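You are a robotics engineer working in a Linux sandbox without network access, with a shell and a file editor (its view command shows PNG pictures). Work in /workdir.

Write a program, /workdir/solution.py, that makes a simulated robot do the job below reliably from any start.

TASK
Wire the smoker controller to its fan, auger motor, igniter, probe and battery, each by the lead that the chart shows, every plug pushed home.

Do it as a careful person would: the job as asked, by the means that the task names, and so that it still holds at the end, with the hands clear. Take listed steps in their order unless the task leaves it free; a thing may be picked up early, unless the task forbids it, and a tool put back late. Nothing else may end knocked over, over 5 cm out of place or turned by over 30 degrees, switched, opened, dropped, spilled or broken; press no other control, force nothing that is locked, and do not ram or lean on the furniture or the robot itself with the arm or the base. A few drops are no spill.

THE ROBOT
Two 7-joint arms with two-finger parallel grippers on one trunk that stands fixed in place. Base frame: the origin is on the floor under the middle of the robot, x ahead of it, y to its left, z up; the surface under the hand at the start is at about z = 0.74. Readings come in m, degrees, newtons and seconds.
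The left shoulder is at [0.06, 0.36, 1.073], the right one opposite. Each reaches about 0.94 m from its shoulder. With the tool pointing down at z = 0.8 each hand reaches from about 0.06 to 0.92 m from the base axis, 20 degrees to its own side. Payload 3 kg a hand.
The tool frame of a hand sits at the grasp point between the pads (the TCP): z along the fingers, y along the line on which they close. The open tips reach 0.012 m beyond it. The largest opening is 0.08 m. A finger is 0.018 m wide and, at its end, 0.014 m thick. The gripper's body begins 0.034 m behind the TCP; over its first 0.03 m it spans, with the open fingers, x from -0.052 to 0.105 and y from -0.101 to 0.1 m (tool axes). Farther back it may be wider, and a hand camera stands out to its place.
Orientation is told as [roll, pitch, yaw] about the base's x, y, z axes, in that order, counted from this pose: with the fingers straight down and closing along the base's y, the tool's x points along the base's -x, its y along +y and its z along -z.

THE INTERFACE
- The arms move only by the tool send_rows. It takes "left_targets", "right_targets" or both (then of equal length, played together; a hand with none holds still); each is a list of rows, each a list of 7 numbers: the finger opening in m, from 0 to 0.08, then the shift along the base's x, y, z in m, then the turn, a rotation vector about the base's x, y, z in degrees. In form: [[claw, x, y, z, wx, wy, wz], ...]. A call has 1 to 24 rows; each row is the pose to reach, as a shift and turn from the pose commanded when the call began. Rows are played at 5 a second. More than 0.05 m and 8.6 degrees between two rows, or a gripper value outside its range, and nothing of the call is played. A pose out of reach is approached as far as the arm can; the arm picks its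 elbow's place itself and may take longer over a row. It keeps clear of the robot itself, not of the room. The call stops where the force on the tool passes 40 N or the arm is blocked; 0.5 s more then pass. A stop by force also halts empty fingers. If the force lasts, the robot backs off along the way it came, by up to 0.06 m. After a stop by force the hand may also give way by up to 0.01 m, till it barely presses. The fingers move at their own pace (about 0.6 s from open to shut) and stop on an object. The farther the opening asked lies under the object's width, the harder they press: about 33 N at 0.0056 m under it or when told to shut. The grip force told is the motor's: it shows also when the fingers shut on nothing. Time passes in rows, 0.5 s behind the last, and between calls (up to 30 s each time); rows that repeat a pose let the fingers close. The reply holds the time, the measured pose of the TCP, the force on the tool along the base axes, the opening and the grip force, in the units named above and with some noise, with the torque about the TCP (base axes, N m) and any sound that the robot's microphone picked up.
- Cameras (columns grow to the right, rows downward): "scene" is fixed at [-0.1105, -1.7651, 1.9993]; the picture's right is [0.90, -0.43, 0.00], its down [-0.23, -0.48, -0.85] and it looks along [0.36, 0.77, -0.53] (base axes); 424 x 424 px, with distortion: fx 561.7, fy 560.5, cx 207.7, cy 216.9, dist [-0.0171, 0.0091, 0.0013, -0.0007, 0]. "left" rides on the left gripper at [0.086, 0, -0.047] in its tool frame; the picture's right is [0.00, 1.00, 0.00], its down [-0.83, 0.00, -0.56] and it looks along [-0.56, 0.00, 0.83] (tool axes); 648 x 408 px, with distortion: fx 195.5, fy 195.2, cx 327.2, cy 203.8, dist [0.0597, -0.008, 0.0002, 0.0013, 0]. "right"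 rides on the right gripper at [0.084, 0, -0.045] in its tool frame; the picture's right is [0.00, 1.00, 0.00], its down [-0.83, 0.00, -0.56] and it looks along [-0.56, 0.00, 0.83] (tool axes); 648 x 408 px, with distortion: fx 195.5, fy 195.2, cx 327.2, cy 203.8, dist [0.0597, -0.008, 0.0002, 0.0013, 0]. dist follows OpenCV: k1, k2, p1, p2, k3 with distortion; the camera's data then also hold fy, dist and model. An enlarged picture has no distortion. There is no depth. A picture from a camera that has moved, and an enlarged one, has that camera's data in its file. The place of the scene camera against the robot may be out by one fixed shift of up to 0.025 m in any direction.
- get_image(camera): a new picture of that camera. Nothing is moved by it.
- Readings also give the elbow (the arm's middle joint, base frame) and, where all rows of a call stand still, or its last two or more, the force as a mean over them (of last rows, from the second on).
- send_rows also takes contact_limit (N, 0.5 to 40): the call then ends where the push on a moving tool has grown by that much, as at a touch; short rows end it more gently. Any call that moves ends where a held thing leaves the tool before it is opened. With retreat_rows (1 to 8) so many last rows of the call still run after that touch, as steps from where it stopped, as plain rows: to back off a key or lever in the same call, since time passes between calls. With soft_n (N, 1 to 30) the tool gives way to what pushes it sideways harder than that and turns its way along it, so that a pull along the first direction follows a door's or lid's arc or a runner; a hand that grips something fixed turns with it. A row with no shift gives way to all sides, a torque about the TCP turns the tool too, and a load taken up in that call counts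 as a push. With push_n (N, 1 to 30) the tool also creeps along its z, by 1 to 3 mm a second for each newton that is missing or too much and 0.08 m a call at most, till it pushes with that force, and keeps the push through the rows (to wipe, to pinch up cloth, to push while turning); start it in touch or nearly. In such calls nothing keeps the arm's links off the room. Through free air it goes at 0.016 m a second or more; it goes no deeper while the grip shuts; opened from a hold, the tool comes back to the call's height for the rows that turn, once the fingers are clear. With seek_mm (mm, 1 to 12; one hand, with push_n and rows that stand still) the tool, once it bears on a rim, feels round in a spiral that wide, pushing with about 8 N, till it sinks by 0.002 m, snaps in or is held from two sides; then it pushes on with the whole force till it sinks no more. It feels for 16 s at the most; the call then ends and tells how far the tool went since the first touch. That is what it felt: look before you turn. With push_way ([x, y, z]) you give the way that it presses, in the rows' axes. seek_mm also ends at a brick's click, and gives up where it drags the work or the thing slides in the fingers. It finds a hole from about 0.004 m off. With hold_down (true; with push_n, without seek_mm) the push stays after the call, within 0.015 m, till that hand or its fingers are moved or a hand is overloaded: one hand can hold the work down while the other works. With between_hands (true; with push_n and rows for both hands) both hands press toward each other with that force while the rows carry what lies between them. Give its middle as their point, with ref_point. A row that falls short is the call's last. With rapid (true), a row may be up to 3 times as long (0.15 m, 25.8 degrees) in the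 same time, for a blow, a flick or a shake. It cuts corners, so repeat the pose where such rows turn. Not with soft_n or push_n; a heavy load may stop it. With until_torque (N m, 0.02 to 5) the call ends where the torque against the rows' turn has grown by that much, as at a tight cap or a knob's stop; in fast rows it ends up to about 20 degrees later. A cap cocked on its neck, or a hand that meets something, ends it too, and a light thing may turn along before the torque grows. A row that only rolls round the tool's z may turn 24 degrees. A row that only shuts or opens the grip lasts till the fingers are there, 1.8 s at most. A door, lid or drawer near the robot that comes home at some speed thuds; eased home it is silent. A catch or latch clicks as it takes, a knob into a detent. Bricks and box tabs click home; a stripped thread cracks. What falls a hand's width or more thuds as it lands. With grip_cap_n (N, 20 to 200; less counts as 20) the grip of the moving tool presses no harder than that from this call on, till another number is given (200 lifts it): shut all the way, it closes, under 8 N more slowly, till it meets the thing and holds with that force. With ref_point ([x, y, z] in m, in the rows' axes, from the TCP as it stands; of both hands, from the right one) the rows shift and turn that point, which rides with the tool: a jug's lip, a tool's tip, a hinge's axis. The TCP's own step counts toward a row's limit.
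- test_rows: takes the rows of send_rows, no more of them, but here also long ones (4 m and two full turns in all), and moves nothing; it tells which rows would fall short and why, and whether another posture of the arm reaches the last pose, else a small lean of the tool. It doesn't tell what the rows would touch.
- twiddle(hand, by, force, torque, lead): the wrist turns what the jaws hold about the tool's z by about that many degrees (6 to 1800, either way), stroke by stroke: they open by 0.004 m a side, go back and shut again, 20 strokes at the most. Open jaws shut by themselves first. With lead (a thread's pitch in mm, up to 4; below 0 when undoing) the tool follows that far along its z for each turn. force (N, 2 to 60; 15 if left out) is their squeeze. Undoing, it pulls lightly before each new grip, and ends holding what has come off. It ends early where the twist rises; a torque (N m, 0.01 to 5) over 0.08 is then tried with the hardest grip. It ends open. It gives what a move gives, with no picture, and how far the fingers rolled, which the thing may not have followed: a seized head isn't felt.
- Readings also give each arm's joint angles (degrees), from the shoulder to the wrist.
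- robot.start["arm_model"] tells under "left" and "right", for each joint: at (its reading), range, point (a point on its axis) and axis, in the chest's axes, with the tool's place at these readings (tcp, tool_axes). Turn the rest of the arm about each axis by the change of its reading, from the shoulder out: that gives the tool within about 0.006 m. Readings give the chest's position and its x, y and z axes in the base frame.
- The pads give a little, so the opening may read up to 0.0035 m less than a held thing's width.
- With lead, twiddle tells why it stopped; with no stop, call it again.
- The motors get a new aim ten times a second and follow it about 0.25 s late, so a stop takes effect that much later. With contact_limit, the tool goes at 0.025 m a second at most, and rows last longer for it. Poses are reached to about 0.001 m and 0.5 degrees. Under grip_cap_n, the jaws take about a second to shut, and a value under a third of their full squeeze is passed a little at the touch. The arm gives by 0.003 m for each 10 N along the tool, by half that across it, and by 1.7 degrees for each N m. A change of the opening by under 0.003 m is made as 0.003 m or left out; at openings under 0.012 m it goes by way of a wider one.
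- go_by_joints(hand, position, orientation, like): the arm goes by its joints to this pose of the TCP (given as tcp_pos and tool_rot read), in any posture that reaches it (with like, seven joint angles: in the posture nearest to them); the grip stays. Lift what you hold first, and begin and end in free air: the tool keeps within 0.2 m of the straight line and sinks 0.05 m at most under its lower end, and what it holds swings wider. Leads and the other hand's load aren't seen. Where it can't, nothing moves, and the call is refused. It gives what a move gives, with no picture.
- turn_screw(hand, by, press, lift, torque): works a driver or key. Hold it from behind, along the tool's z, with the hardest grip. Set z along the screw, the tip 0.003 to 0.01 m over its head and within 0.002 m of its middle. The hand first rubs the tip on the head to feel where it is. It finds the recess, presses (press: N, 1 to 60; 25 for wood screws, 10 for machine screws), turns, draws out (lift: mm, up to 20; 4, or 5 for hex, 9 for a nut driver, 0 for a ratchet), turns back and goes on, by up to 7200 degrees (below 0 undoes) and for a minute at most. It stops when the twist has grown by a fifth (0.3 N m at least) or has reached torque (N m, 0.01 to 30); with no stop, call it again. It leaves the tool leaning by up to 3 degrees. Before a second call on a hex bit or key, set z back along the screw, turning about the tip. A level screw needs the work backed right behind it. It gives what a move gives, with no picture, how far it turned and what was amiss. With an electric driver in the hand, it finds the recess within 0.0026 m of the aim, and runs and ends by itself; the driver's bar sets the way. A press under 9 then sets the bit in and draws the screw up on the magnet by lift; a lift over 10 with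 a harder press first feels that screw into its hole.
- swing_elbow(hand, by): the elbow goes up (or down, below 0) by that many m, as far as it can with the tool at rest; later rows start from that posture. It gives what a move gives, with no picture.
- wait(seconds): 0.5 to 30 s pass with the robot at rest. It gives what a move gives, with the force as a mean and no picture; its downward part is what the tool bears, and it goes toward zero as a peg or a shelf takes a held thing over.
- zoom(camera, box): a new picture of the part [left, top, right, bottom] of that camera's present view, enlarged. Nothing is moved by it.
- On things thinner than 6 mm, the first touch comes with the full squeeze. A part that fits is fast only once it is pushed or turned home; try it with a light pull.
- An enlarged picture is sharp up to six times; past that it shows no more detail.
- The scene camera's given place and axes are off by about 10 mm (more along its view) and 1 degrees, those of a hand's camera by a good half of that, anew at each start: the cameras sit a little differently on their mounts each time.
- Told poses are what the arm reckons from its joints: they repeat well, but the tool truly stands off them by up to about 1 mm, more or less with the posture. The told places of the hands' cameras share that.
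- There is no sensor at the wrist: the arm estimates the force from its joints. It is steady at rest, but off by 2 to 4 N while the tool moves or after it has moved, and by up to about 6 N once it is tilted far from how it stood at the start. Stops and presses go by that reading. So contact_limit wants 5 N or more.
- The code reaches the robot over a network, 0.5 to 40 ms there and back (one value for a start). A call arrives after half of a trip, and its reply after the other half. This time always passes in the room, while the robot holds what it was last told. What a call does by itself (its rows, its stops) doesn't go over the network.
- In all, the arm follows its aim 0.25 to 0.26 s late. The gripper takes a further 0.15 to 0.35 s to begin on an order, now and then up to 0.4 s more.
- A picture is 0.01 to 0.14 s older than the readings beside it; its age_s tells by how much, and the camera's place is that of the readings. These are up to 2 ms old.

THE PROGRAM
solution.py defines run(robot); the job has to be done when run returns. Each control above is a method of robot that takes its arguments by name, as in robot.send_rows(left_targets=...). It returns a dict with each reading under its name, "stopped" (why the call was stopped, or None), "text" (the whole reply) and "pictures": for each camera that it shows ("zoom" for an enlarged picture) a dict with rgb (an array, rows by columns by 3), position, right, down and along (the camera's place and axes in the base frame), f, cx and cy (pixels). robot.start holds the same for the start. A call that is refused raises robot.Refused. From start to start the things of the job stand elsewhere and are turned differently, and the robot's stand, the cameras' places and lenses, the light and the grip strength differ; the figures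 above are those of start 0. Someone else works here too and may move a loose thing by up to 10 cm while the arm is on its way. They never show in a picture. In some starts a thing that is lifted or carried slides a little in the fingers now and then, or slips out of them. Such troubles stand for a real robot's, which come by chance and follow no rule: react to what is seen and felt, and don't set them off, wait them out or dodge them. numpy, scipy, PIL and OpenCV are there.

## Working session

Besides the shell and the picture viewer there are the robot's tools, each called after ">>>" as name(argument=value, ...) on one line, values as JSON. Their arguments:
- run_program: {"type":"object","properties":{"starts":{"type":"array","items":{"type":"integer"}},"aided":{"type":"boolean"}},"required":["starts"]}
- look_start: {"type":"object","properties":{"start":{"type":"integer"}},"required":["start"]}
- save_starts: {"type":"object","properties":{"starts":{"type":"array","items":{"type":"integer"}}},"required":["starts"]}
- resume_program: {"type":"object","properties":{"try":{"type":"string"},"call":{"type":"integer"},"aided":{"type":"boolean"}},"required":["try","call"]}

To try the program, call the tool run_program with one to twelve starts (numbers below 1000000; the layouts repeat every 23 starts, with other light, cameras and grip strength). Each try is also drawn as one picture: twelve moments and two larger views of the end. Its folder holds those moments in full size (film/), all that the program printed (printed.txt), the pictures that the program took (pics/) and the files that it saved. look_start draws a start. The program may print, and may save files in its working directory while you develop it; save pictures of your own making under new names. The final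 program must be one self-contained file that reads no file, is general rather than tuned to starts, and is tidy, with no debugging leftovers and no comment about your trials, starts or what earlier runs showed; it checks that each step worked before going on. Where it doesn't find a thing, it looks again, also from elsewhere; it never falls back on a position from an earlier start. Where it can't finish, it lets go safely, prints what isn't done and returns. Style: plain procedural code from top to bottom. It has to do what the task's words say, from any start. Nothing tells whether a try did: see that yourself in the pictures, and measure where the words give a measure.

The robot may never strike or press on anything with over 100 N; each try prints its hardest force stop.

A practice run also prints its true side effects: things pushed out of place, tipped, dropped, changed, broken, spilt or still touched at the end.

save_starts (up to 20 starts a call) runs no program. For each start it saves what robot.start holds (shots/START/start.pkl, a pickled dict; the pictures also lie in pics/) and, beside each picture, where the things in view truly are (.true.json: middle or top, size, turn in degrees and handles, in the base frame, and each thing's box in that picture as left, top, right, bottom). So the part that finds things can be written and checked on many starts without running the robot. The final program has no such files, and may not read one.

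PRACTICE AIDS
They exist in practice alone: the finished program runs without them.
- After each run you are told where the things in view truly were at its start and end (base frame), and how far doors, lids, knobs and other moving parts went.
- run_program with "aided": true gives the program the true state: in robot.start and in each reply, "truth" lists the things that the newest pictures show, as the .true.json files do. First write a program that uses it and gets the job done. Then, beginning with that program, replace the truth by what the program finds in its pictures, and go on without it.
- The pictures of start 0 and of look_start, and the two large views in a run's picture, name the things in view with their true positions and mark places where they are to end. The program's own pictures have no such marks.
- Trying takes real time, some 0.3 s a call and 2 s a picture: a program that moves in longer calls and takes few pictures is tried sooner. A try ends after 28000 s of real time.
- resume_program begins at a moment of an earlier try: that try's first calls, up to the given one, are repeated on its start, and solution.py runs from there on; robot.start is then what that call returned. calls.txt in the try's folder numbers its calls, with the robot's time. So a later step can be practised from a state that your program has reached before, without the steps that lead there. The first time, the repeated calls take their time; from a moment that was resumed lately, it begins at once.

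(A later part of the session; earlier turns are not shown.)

>>> run_program(starts=[257,258,259,260,261,262,263,264,265,266,267,268])

```text
start 257: the program ran to its end; ended at 717 s after 451 calls; force stops 0; side effects: none; picture: runs/049_start257/film.png
truly, at the start (base frame, m): orange lead middle [0.618, -0.073, 0.742]; orange plug middle [0.592, -0.19, 0.746], turned 53.0 degrees; orange plug middle [0.636, -0.191, 0.746], turned 173.0 degrees; red lead middle [0.67, 0.194, 0.742]; red plug middle [0.609, 0.298, 0.746], turned 177.0 degrees; red plug middle [0.651, 0.313, 0.746], turned 79.0 degrees; purple lead middle [0.653, -0.234, 0.742]; purple plug middle [0.621, -0.353, 0.746], turned 34.0 degrees; purple plug middle [0.664, -0.345, 0.746], turned -175.0 degrees; green lead middle [0.72, 0.309, 0.742]; green plug middle [0.652, 0.408, 0.746], turned 76.0 degrees; green plug middle [0.693, 0.425, 0.746], turned 44.0 degrees; white lead middle [0.754, -0.018, 0.742]; white plug middle [0.709, 0.085, 0.746], turned 107.0 degrees; white plug middle [0.749, 0.105, 0.746], turned 91.0 degrees
truly, at the end (base frame, m): orange lead middle [0.682, 0.265, 0.764]; orange plug middle [0.777, 0.134, 0.786], turned -90.0 degrees; orange plug middle [0.777, 0.395, 0.786], turned 105.0 degrees; red lead middle [0.669, 0.177, 0.762]; red plug middle [0.777, 0.265, 0.786], turned -89.0 degrees; red plug middle [0.777, 0.092, 0.786], turned -89.0 degrees; purple lead middle [0.668, -0.052, 0.762]; purple plug middle [0.777, -0.14, 0.786], turned -94.0 degrees; purple plug middle [0.777, 0.008, 0.786], turned -98.0 degrees; green lead middle [0.686, -0.087, 0.768]; green plug middle [0.777, 0.05, 0.786], turned -93.0 degrees; green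 plug middle [0.777, -0.225, 0.786], turned -86.0 degrees; white lead middle [0.69, -0.176, 0.768]; white plug middle [0.777, -0.034, 0.786], turned -99.0 degrees; white plug middle [0.777, -0.322, 0.786], turned -90.0 degrees; wiring chart middle [1.075, 0.117, 0.873], turned -84.0 degrees
All five leads are plugged in at both ends.

start 258: the program ran to its end; ended at 679 s after 421 calls; force stops 0; side effects: none; picture: runs/049_start258/film.png
truly, at the start (base frame, m): orange lead middle [0.534, -0.095, 0.741]; orange plug middle [0.582, -0.205, 0.746], turned -146.0 degrees; orange plug middle [0.618, -0.18, 0.746], turned -146.0 degrees; red lead middle [0.645, 0.271, 0.742]; red plug middle [0.62, 0.388, 0.746], turned 169.0 degrees; red plug middle [0.664, 0.389, 0.746], turned 29.0 degrees; purple lead middle [0.727, -0.231, 0.742]; purple plug middle [0.672, -0.337, 0.746], turned 59.0 degrees; purple plug middle [0.714, -0.35, 0.746], turned 156.0 degrees; green lead middle [0.735, 0.245, 0.742]; green plug middle [0.7, 0.359, 0.746], turned 67.0 degrees; green plug middle [0.744, 0.364, 0.746], turned 64.0 degrees; white lead middle [0.717, 0.026, 0.742]; white plug middle [0.708, 0.145, 0.746], turned 55.0 degrees; white plug middle [0.751, 0.14, 0.747], turned 52.0 degrees
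truly, at the end (base frame, m): orange lead middle [0.683, 0.265, 0.764]; orange plug middle [0.777, 0.134, 0.786], turned -91.0 degrees; orange plug middle [0.777, 0.395, 0.786], turned -94.0 degrees; red lead middle [0.668, 0.178, 0.762]; red plug middle [0.777, 0.265, 0.786], turned -88.0 degrees; red plug middle [0.777, 0.092, 0.786], turned -86.0 degrees; purple lead middle [0.667, -0.063, 0.761]; purple plug middle [0.777, -0.14, 0.786], turned -92.0 degrees; purple plug middle [0.777, 0.008, 0.786], turned -93.0 degrees; green lead middle [0.693, -0.088, 0.769]; green plug middle [0.777, 0.05, 0.786], turned 90.0 degrees; green plug middle [0.777, -0.225, 0.786], turned 87.0 degrees; white lead middle [0.69, -0.178, 0.768]; white plug middle [0.777, -0.034, 0.786], turned -91.0 degrees; white plug middle [0.777, -0.322, 0.786], turned -88.0 degrees; wiring chart middle [1.082, -0.041, 0.873], turned -84.0 degrees
All five leads are plugged in at both ends.

start 259: the program ran to its end; ended at 771 s after 476 calls; force stops 0; side effects: none; picture: runs/049_start259/film.png
truly, at the start (base frame, m): orange lead middle [0.579, -0.037, 0.742]; orange plug middle [0.578, -0.157, 0.746], turned 87.0 degrees; orange plug middle [0.621, -0.149, 0.746], turned -177.0 degrees; red lead middle [0.555, 0.254, 0.742]; red plug middle [0.578, 0.372, 0.746], turned -9.0 degrees; red plug middle [0.619, 0.356, 0.746], turned -5.0 degrees; purple lead middle [0.699, -0.179, 0.742]; purple plug middle [0.695, -0.299, 0.746], turned 85.0 degrees; purple plug middle [0.738, -0.292, 0.746], turned -179.0 degrees; green lead middle [0.679, 0.403, 0.742]; green plug middle [0.622, 0.509, 0.746], turned 71.0 degrees; green plug middle [0.664, 0.522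, 0.746], turned 38.0 degrees; white lead middle [0.676, 0.111, 0.742]; white plug middle [0.652, 0.228, 0.746], turned 54.0 degrees; white plug middle [0.696, 0.229, 0.746], turned 21.0 degrees
truly, at the end (base frame, m): orange lead middle [0.682, 0.365, 0.764]; orange plug middle [0.777, 0.234, 0.786], turned -91.0 degrees; orange plug middle [0.777, 0.495, 0.786], turned -98.0 degrees; red lead middle [0.668, 0.275, 0.764]; red plug middle [0.777, 0.365, 0.786], turned 89.0 degrees; red plug middle [0.777, 0.192, 0.786], turned 89.0 degrees; purple lead middle [0.666, 0.035, 0.762]; purple plug middle [0.777, -0.04, 0.786], turned -91.0 degrees; purple plug middle [0.777, 0.108, 0.786], turned -110.0 degrees; green lead middle [0.702, 0.009, 0.771]; green plug middle [0.777, 0.15, 0.786], turned 90.0 degrees; green plug middle [0.777, -0.125, 0.786], turned 89.0 degrees; white lead middle [0.691, -0.073, 0.784]; white plug middle [0.777, -0.222, 0.786], turned 90.0 degrees; white plug middle [0.777, 0.066, 0.786], turned -88.0 degrees; wiring chart middle [1.07, 0.063, 0.873], turned -96.0 degrees
All five leads are plugged in at both ends.

start 260: the program ran to its end; ended at 747 s after 458 calls; force stops 0; side effects: none; picture: runs/049_start260/film.png
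truly, at the start (base frame, m): orange lead middle [0.713, -0.146, 0.743]; orange plug middle [0.632, -0.235, 0.746], turned -3.0 degrees; orange plug middle [0.67, -0.257, 0.747], turned -100.0 degrees; red lead middle [0.607, 0.181, 0.742]; red plug middle [0.561, 0.291, 0.746], turned -180.0 degrees; red plug middle [0.582, 0.295, 0.746], turned 76.0 degrees; purple lead middle [0.724, -0.265, 0.744]; purple plug middle [0.701, -0.382, 0.746], turned 180.0 degrees; purple plug middle [0.744, -0.384, 0.746], turned 179.0 degrees; green lead middle [0.645, 0.29, 0.742]; green plug middle [0.639, 0.409, 0.746], turned 142.0 degrees; green plug middle [0.683, 0.403, 0.746], turned 108.0 degrees; white lead middle [0.651, -0.072, 0.742]; white plug middle [0.666, 0.047, 0.746], turned 37.0 degrees; white plug middle [0.708, 0.033, 0.746], turned 3.0 degrees
truly, at the end (base frame, m): orange lead middle [0.683, 0.264, 0.764]; orange plug middle [0.777, 0.134, 0.786], turned 92.0 degrees; orange plug middle [0.777, 0.395, 0.786], turned 90.0 degrees; red lead middle [0.668, 0.18, 0.765]; red plug middle [0.776, 0.265, 0.787], turned 105.0 degrees; red plug middle [0.777, 0.092, 0.786], turned 94.0 degrees; purple lead middle [0.668, -0.054, 0.76]; purple plug middle [0.777, -0.14, 0.786], turned -92.0 degrees; purple plug middle [0.777, 0.008, 0.786], turned -91.0 degrees; green lead middle [0.686, -0.087, 0.767]; green plug middle [0.777, 0.05, 0.786], turned -88.0 degrees; green plug middle [0.777, -0.225, 0.786], turned -80.0 degrees; white lead middle [0.69, -0.176, 0.766]; white plug middle [0.776, -0.034, 0.785], turned 76.0 degrees; white plug middle [0.777, -0.322, 0.786], turned 89.0 degrees; wiring chart middle [1.088, 0.167, 0.873], turned -94.0 degrees
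All five leads are plugged in at both ends.

start 261: the program ran to its end; ended at 880 s after 535 calls; force stops 0; side effects: none; picture: runs/049_start261/film.png
truly, at the start (base frame, m): orange lead middle [0.643, -0.114, 0.742]; orange plug middle [0.577, -0.214, 0.746], turned 45.0 degrees; orange plug middle [0.618, -0.231, 0.746], turned 149.0 degrees; red lead middle [0.66, 0.111, 0.742]; red plug middle [0.632, 0.224, 0.746], turned -179.0 degrees; red plug middle [0.675, 0.231, 0.746], turned 25.0 degrees; purple lead middle [0.657, -0.259, 0.742]; purple plug middle [0.625, -0.374, 0.746], turned 62.0 degrees; purple plug middle [0.669, -0.378, 0.746], turned 166.0 degrees; green lead middle [0.729, 0.285, 0.742]; green plug middle [0.677, 0.393, 0.746], turned 68.0 degrees; green plug middle [0.719, 0.404, 0.746], turned 35.0 degrees; white lead middle [0.737, -0.086, 0.742]; white plug middle [0.692, 0.025, 0.746], turned 78.0 degrees; white plug middle [0.736, 0.033, 0.746], turned 76.0 degrees
truly, at the end (base frame, m): orange lead middle [0.683, 0.215, 0.764]; orange plug middle [0.777, 0.084, 0.786], turned -87.0 degrees; orange plug middle [0.777, 0.345, 0.786], turned -91.0 degrees; red lead middle [0.668, 0.133, 0.763]; red plug middle [0.777, 0.215, 0.786], turned -87.0 degrees; red plug middle [0.777, 0.042, 0.786], turned -55.0 degrees; purple lead middle [0.665, -0.112, 0.763]; purple plug middle [0.777, -0.19, 0.786], turned -92.0 degrees; purple plug middle [0.776, -0.042, 0.786], turned -106.0 degrees; green lead middle [0.691, -0.138, 0.771]; green plug middle [0.777, 0.0, 0.786], turned 90.0 degrees; green plug middle [0.777, -0.275, 0.786], turned 90.0 degrees; white lead middle [0.689, -0.228, 0.769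]; white plug middle [0.777, -0.084, 0.786], turned -95.0 degrees; white plug middle [0.777, -0.372, 0.786], turned -88.0 degrees; wiring chart middle [1.082, 0.049, 0.873], turned -90.0 degrees
All five leads are plugged in at both ends.

start 262: the program ran to its end; ended at 716 s after 443 calls; force stops 0; side effects: none; picture: runs/049_start262/film.png
truly, at the start (base frame, m): orange lead middle [0.714, -0.053, 0.743]; orange plug middle [0.626, -0.133, 0.747], turned -100.0 degrees; orange plug middle [0.66, -0.16, 0.746], turned 133.0 degrees; red lead middle [0.657, 0.225, 0.743]; red plug middle [0.6, 0.328, 0.747], turned -13.0 degrees; red plug middle [0.642, 0.342, 0.746], turned 39.0 degrees; purple lead middle [0.62, -0.141, 0.742]; purple plug middle [0.586, -0.256, 0.746], turned 56.0 degrees; purple plug middle [0.63, -0.261, 0.746], turned 161.0 degrees; green lead middle [0.6, 0.362, 0.742]; green plug middle [0.608, 0.482, 0.746], turned 38.0 degrees; green plug middle [0.65, 0.471, 0.746], turned 51.0 degrees; white lead middle [0.753, 0.034, 0.747]; white plug middle [0.697, 0.133, 0.747], turned 123.0 degrees; white plug middle [0.735, 0.155, 0.746], turned 30.0 degrees
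truly, at the end (base frame, m): orange lead middle [0.683, 0.314, 0.765]; orange plug middle [0.777, 0.184, 0.786], turned -91.0 degrees; orange plug middle [0.777, 0.445, 0.786], turned 92.0 degrees; red lead middle [0.668, 0.23, 0.764]; red plug middle [0.776, 0.315, 0.786], turned 97.0 degrees; red plug middle [0.777, 0.142, 0.786], turned 99.0 degrees; purple lead middle [0.666, -0.015, 0.761]; purple plug middle [0.777, -0.09, 0.786], turned -92.0 degrees; purple plug middle [0.777, 0.058, 0.786], turned -106.0 degrees; green lead middle [0.686, -0.038, 0.768]; green plug middle [0.777, 0.1, 0.786], turned -88.0 degrees; green plug middle [0.777, -0.175, 0.786], turned -87.0 degrees; white lead middle [0.689, -0.126, 0.769]; white plug middle [0.777, 0.016, 0.786], turned -116.0 degrees; white plug middle [0.777, -0.272, 0.786], turned 87.0 degrees; wiring chart middle [1.082, 0.167, 0.873], turned -93.0 degrees
All five leads are plugged in at both ends.

start 263: the program ran to its end; ended at 728 s after 459 calls; force stops 0; side effects: none; picture: runs/049_start263/film.png
truly, at the start (base frame, m): orange lead middle [0.536, -0.008, 0.741]; orange plug middle [0.57, -0.123, 0.746], turned -153.0 degrees; orange plug middle [0.609, -0.103, 0.746], turned -153.0 degrees; red lead middle [0.583, 0.343, 0.742]; red plug middle [0.619, 0.458, 0.746], turned 139.0 degrees; red plug middle [0.658, 0.437, 0.746], turned 0.0 degrees; purple lead middle [0.632, -0.175, 0.742]; purple plug middle [0.571, -0.281, 0.746], turned 25.0 degrees; purple plug middle [0.613, -0.291, 0.746], turned 161.0 degrees; green lead middle [0.745, 0.381, 0.742]; green plug middle [0.717, 0.497, 0.746], turned 57.0 degrees; green plug middle [0.761, 0.5, 0.746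], turned 23.0 degrees; white lead middle [0.65, -0.013, 0.742]; white plug middle [0.671, 0.105, 0.746], turned 30.0 degrees; white plug middle [0.712, 0.089, 0.746], turned 52.0 degrees
truly, at the end (base frame, m): orange lead middle [0.683, 0.315, 0.765]; orange plug middle [0.777, 0.184, 0.786], turned -86.0 degrees; orange plug middle [0.777, 0.445, 0.786], turned 94.0 degrees; red lead middle [0.668, 0.228, 0.763]; red plug middle [0.777, 0.315, 0.786], turned -88.0 degrees; red plug middle [0.777, 0.142, 0.786], turned -88.0 degrees; purple lead middle [0.666, -0.009, 0.762]; purple plug middle [0.777, -0.09, 0.786], turned -96.0 degrees; purple plug middle [0.777, 0.058, 0.786], turned -113.0 degrees; green lead middle [0.686, -0.037, 0.769]; green plug middle [0.777, 0.1, 0.786], turned 98.0 degrees; green plug middle [0.777, -0.175, 0.786], turned 22.0 degrees; white lead middle [0.695, -0.128, 0.77]; white plug middle [0.777, 0.016, 0.786], turned 90.0 degrees; white plug middle [0.777, -0.272, 0.786], turned 89.0 degrees; wiring chart middle [1.04, 0.053, 0.873], turned -93.0 degrees
All five leads are plugged in at both ends.

start 264: the program ran to its end; ended at 643 s after 403 calls; force stops 0; side effects: none; picture: runs/049_start264/film.png
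truly, at the start (base frame, m): orange lead middle [0.622, -0.075, 0.742]; orange plug middle [0.586, -0.189, 0.746], turned 69.0 degrees; orange plug middle [0.63, -0.194, 0.746], turned 166.0 degrees; red lead middle [0.691, 0.173, 0.742]; red plug middle [0.63, 0.276, 0.746], turned -169.0 degrees; red plug middle [0.673, 0.292, 0.746], turned 34.0 degrees; purple lead middle [0.709, -0.297, 0.742]; purple plug middle [0.71, -0.416, 0.746], turned 87.0 degrees; purple plug middle [0.753, -0.408, 0.746], turned -176.0 degrees; green lead middle [0.624, 0.252, 0.744]; green plug middle [0.607, 0.379, 0.746], turned 3.0 degrees; green plug middle [0.657, 0.357, 0.746], turned 2.0 degrees; white lead middle [0.749, -0.1, 0.742]; white plug middle [0.703, 0.006, 0.746], turned 40.0 degrees; white plug middle [0.744, 0.022, 0.746], turned 34.0 degrees
truly, at the end (base frame, m): orange lead middle [0.687, 0.215, 0.761]; orange plug middle [0.777, 0.084, 0.786], turned 90.0 degrees; orange plug middle [0.777, 0.345, 0.786], turned -90.0 degrees; red lead middle [0.669, 0.127, 0.76]; red plug middle [0.776, 0.215, 0.785], turned 70.0 degrees; red plug middle [0.777, 0.042, 0.786], turned 87.0 degrees; purple lead middle [0.666, -0.115, 0.762]; purple plug middle [0.777, -0.19, 0.786], turned -93.0 degrees; purple plug middle [0.777, -0.042, 0.786], turned -137.0 degrees; green lead middle [0.686, -0.138, 0.768]; green plug middle [0.777, 0.0, 0.786], turned -94.0 degrees; green plug middle [0.777, -0.275, 0.786], turned -89.0 degrees; white lead middle [0.69, -0.226, 0.769]; white plug middle [0.777, -0.084, 0.786], turned -102.0 degrees; white plug middle [0.777, -0.372, 0.786], turned -17.0 degrees; wiring chart middle [1.064, 0.136, 0.873], turned -82.0 degrees
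All five leads are plugged in at both ends.

start 265: the program ran to its end; ended at 940 s after 566 calls; force stops 0; side effects: none; picture: runs/049_start265/film.png
truly, at the start (base frame, m): orange lead middle [0.613, -0.026, 0.742]; orange plug middle [0.6, -0.145, 0.746], turned 90.0 degrees; orange plug middle [0.644, -0.142, 0.746], turned 178.0 degrees; red lead middle [0.603, 0.144, 0.742]; red plug middle [0.628, 0.261, 0.746], turned 145.0 degrees; red plug middle [0.669, 0.244, 0.746], turned 4.0 degrees; purple lead middle [0.739, -0.209, 0.742]; purple plug middle [0.672, -0.303, 0.746], turned 3.0 degrees; purple plug middle [0.709, -0.328, 0.746], turned 141.0 degrees; green lead middle [0.681, 0.322, 0.742]; green plug middle [0.605, 0.414, 0.746], turned 79.0 degrees; green plug middle [0.643, 0.436, 0.746], turned 63.0 degrees; white lead middle [0.754, -0.051, 0.743]; white plug middle [0.706, 0.046, 0.746], turned -151.0 degrees; white plug middle [0.743, 0.071, 0.746], turned -150.0 degrees
truly, at the end (base frame, m): orange lead middle [0.683, 0.265, 0.764]; orange plug middle [0.777, 0.134, 0.786], turned -87.0 degrees; orange plug middle [0.777, 0.395, 0.786], turned 100.0 degrees; red lead middle [0.671, 0.171, 0.768]; red plug middle [0.777, 0.265, 0.786], turned 90.0 degrees; red plug middle [0.777, 0.092, 0.786], turned 90.0 degrees; purple lead middle [0.667, -0.057, 0.765]; purple plug middle [0.777, 0.008, 0.786], turned -89.0 degrees; purple plug middle [0.777, -0.14, 0.786], turned -77.0 degrees; green lead middle [0.703, -0.09, 0.773]; green plug middle [0.777, 0.05, 0.786], turned 90.0 degrees; green plug middle [0.777, -0.225, 0.786], turned 89.0 degrees; white lead middle [0.692, -0.176, 0.774]; white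 plug middle [0.777, -0.034, 0.786], turned 97.0 degrees; white plug middle [0.777, -0.322, 0.786], turned -81.0 degrees; wiring chart middle [1.053, 0.102, 0.873], turned -84.0 degrees
All five leads are plugged in at both ends.

start 266: the program ran to its end; ended at 795 s after 490 calls; force stops 0; side effects: none; picture: runs/049_start266/film.png
truly, at the start (base frame, m): orange lead middle [0.616, -0.054, 0.742]; orange plug middle [0.554, -0.131, 0.746], turned 64.0 degrees; orange plug middle [0.597, -0.14, 0.746], turned 163.0 degrees; red lead middle [0.617, 0.136, 0.742]; red plug middle [0.628, 0.256, 0.746], turned 137.0 degrees; red plug middle [0.67, 0.244, 0.746], turned 52.0 degrees; purple lead middle [0.641, -0.181, 0.743]; purple plug middle [0.651, -0.303, 0.746], turned -174.0 degrees; purple plug middle [0.692, -0.287, 0.746], turned -164.0 degrees; green lead middle [0.743, 0.258, 0.742]; green plug middle [0.701, 0.37, 0.746], turned 64.0 degrees; green plug middle [0.744, 0.378, 0.746], turned 30.0 degrees; white lead middle [0.66, -0.095, 0.744]; white plug middle [0.628, 0.021, 0.747], turned -71.0 degrees; white plug middle [0.668, 0.003, 0.747], turned 173.0 degrees
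truly, at the end (base frame, m): orange lead middle [0.692, 0.269, 0.758]; orange plug middle [0.777, 0.134, 0.786], turned 50.0 degrees; orange plug middle [0.777, 0.395, 0.786], turned -90.0 degrees; red lead middle [0.668, 0.177, 0.763]; red plug middle [0.777, 0.265, 0.786], turned -88.0 degrees; red plug middle [0.777, 0.092, 0.786], turned -90.0 degrees; purple lead middle [0.667, -0.054, 0.761]; purple plug middle [0.777, -0.14, 0.786], turned -93.0 degrees; purple plug middle [0.777, 0.008, 0.786], turned -92.0 degrees; green lead middle [0.687, -0.089, 0.769]; green plug middle [0.777, 0.05, 0.786], turned 90.0 degrees; green plug middle [0.777, -0.225, 0.786], turned -90.0 degrees; white lead middle [0.694, -0.183, 0.767]; white plug middle [0.777, -0.034, 0.786], turned -118.0 degrees; white plug middle [0.777, -0.322, 0.786], turned 89.0 degrees; wiring chart middle [1.072, -0.029, 0.873], turned -96.0 degrees
All five leads are plugged in at both ends.

start 267: the program ran to its end; ended at 1037 s after 651 calls; force stops 0; side effects: none; picture: runs/049_start267/film.png
truly, at the start (base frame, m): orange lead middle [0.686, -0.153, 0.742]; orange plug middle [0.596, -0.232, 0.746], turned 13.0 degrees; orange plug middle [0.631, -0.259, 0.746], turned 137.0 degrees; red lead middle [0.665, 0.132, 0.743]; red plug middle [0.598, 0.234, 0.746], turned 158.0 degrees; red plug middle [0.63, 0.24, 0.747], turned -8.0 degrees; purple lead middle [0.664, -0.266, 0.744]; purple plug middle [0.609, -0.375, 0.746], turned -5.0 degrees; purple plug middle [0.652, -0.381, 0.746], turned 161.0 degrees; green lead middle [0.704, 0.249, 0.744]; green plug middle [0.711, 0.367, 0.746], turned -13.0 degrees; green plug middle [0.754, 0.358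, 0.746], turned -16.0 degrees; white lead middle [0.743, -0.12, 0.747]; white plug middle [0.68, -0.028, 0.746], turned 44.0 degrees; white plug middle [0.715, -0.002, 0.746], turned 38.0 degrees
truly, at the end (base frame, m): orange lead middle [0.683, 0.165, 0.764]; orange plug middle [0.777, 0.034, 0.786], turned -91.0 degrees; orange plug middle [0.777, 0.295, 0.786], turned -99.0 degrees; red lead middle [0.669, 0.077, 0.762]; red plug middle [0.777, 0.165, 0.786], turned 73.0 degrees; red plug middle [0.777, -0.008, 0.786], turned -89.0 degrees; purple lead middle [0.667, -0.156, 0.763]; purple plug middle [0.777, -0.24, 0.786], turned -92.0 degrees; purple plug middle [0.777, -0.092, 0.786], turned -89.0 degrees; green lead middle [0.686, -0.186, 0.774]; green plug middle [0.777, -0.325, 0.786], turned -91.0 degrees; green plug middle [0.777, -0.05, 0.786], turned 87.0 degrees; white lead middle [0.687, -0.275, 0.772]; white plug middle [0.777, -0.134, 0.786], turned -96.0 degrees; white plug middle [0.777, -0.422, 0.786], turned 73.0 degrees; wiring chart middle [1.035, 0.001, 0.873], turned -90.0 degrees
All five leads are plugged in at both ends.

start 268: the program ran to its end; ended at 699 s after 430 calls; force stops 0; side effects: none; picture: runs/049_start268/film.png
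truly, at the start (base frame, m): orange lead middle [0.678, -0.188, 0.742]; orange plug middle [0.678, -0.309, 0.746], turned 21.0 degrees; orange plug middle [0.72, -0.299, 0.746], turned 169.0 degrees; red lead middle [0.575, 0.148, 0.744]; red plug middle [0.557, 0.27, 0.746], turned 11.0 degrees; red plug middle [0.591, 0.262, 0.747], turned -9.0 degrees; purple lead middle [0.626, -0.33, 0.742]; purple plug middle [0.662, -0.444, 0.746], turned 96.0 degrees; purple plug middle [0.701, -0.423, 0.746], turned -161.0 degrees; green lead middle [0.622, 0.231, 0.742]; green plug middle [0.663, 0.344, 0.746], turned -18.0 degrees; green plug middle [0.7, 0.319, 0.746], turned 138.0 degrees; white lead middle [0.696, -0.039, 0.742]; white plug middle [0.652, 0.073, 0.746], turned 30.0 degrees; white plug middle [0.696, 0.08, 0.746], turned 44.0 degrees
truly, at the end (base frame, m): orange lead middle [0.683, 0.214, 0.764]; orange plug middle [0.777, 0.084, 0.786], turned -90.0 degrees; orange plug middle [0.777, 0.345, 0.786], turned 91.0 degrees; red lead middle [0.669, 0.128, 0.764]; red plug middle [0.777, 0.215, 0.786], turned 89.0 degrees; red plug middle [0.777, 0.042, 0.786], turned 91.0 degrees; purple lead middle [0.666, -0.115, 0.762]; purple plug middle [0.777, -0.19, 0.786], turned -94.0 degrees; purple plug middle [0.777, -0.042, 0.786], turned 97.0 degrees; green lead middle [0.688, -0.14, 0.769]; green plug middle [0.777, 0.0, 0.786], turned 90.0 degrees; green plug middle [0.777, -0.275, 0.786], turned -90.0 degrees; white lead middle [0.69, -0.228, 0.768]; white plug middle [0.777, -0.084, 0.786], turned -92.0 degrees; white plug middle [0.777, -0.372, 0.786], turned -86.0 degrees; wiring chart middle [1.062, -0.107, 0.873], turned -89.0 degrees
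All five leads are plugged in at both ends.
```

View /workdir/runs/049_start260/film.png

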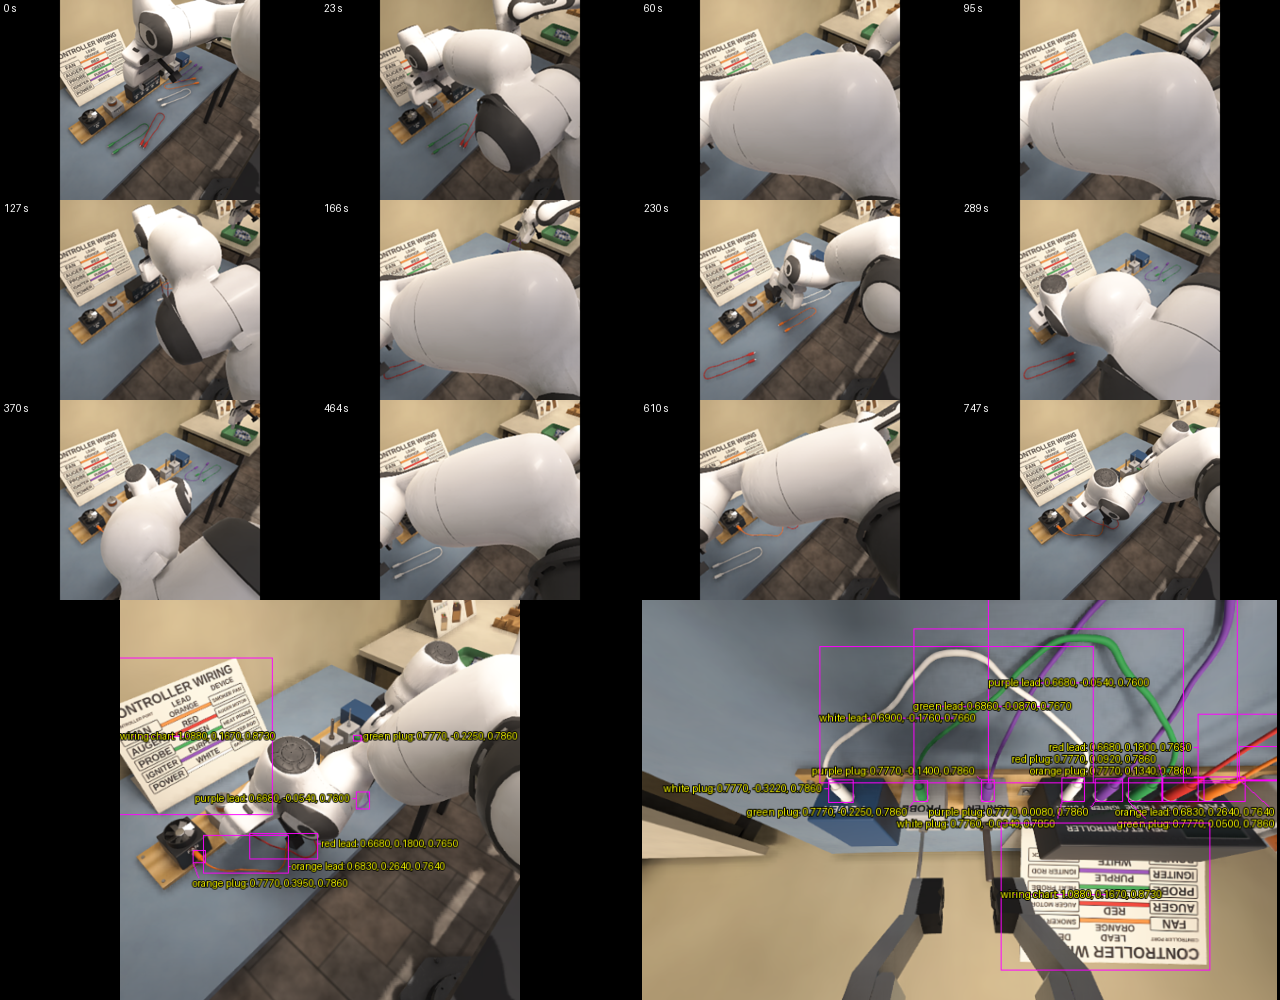

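```bash
cd /workdir && ls runs/049_start260 && head -c 1500 runs/049_start260/calls.txt; echo; for r in runs/049_start*; do echo $r $(grep -ci "thud" $r/calls.txt) $(grep -ci "stopped" $r/calls.txt); done
```

```text
calls.txt
film
film.png
pics
printed.txt
solution.py
1 1.8 s send_rows
2 1.8 s zoom
3 3.5 s send_rows
4 3.5 s zoom
5 3.5 s zoom
6 3.6 s zoom
7 3.6 s zoom
8 5.2 s send_rows
9 5.2 s zoom
10 5.2 s zoom
11 5.3 s zoom
12 5.3 s zoom
13 7.3 s send_rows
14 7.3 s zoom
15 7.3 s zoom
16 7.3 s zoom
17 7.4 s zoom
18 9.1 s send_rows
19 9.1 s zoom
20 9.2 s zoom
21 9.2 s zoom
22 9.3 s zoom
23 11.2 s send_rows
24 11.2 s zoom
25 11.2 s zoom
26 11.3 s zoom
27 11.3 s zoom
28 17.3 s send_rows
29 17.3 s zoom
30 20.2 s send_rows
31 20.9 s send_rows
32 23.1 s go_by_joints
33 23.8 s send_rows
34 25.8 s go_by_joints
35 25.8 s zoom
36 25.8 s zoom
37 25.9 s zoom
38 25.9 s zoom
39 26.8 s send_rows
40 26.8 s zoom
41 26.8 s zoom
42 26.9 s zoom
43 26.9 s zoom
44 31.9 s send_rows
45 31.9 s zoom
46 34.0 s send_rows
47 35.9 s send_rows
48 37.2 s send_rows
49 38.1 s send_rows
50 47.8 s send_rows
51 50.9 s send_rows
52 55.4 s send_rows
53 56.7 s send_rows
54 58.9 s send_rows
55 59.6 s send_rows
56 60.5 s send_rows
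57 62.4 s send_rows
58 62.4 s zoom
59 65.3 s send_rows
60 65.3 s zoom
61 65.3 s zoom
62 65.3 s zoom
63 65.3 s zoom
64 71.1 s send_rows
65 71.1 s zoom
66 73.3 s send_rows
67 75.2 s send_rows
68 76.5 s send_rows
69 77.4 s send_rows
70 86.7 s send_rows
71 90.0 s send_rows
72 94.5 s send_rows
73 95.8 s send_rows
74 97.5 s send_rows
75 98.2 s send_rows
76 99.2 s send_rows
77 101.1 s send_rows
78 101.1 s zoom
79 103.6 s send_rows
80 103.6 s zoom
81 103.6 s zoom
82 103.6 s zoom
83 103.6 s zoom
84 111.1 s send_rows
85 111.8 s send_rows
86 111.8 s zoom
87 114.0 s
runs/049_start257 0 0
runs/049_start258 0 0
runs/049_start259 0 0
runs/049_start260 0 0
runs/049_start261 0 0
runs/049_start262 0 0
runs/049_start263 0 0
runs/049_start264 0 0
runs/049_start265 0 0
runs/049_start266 0 0
runs/049_start267 0 0
runs/049_start268 0 0
```

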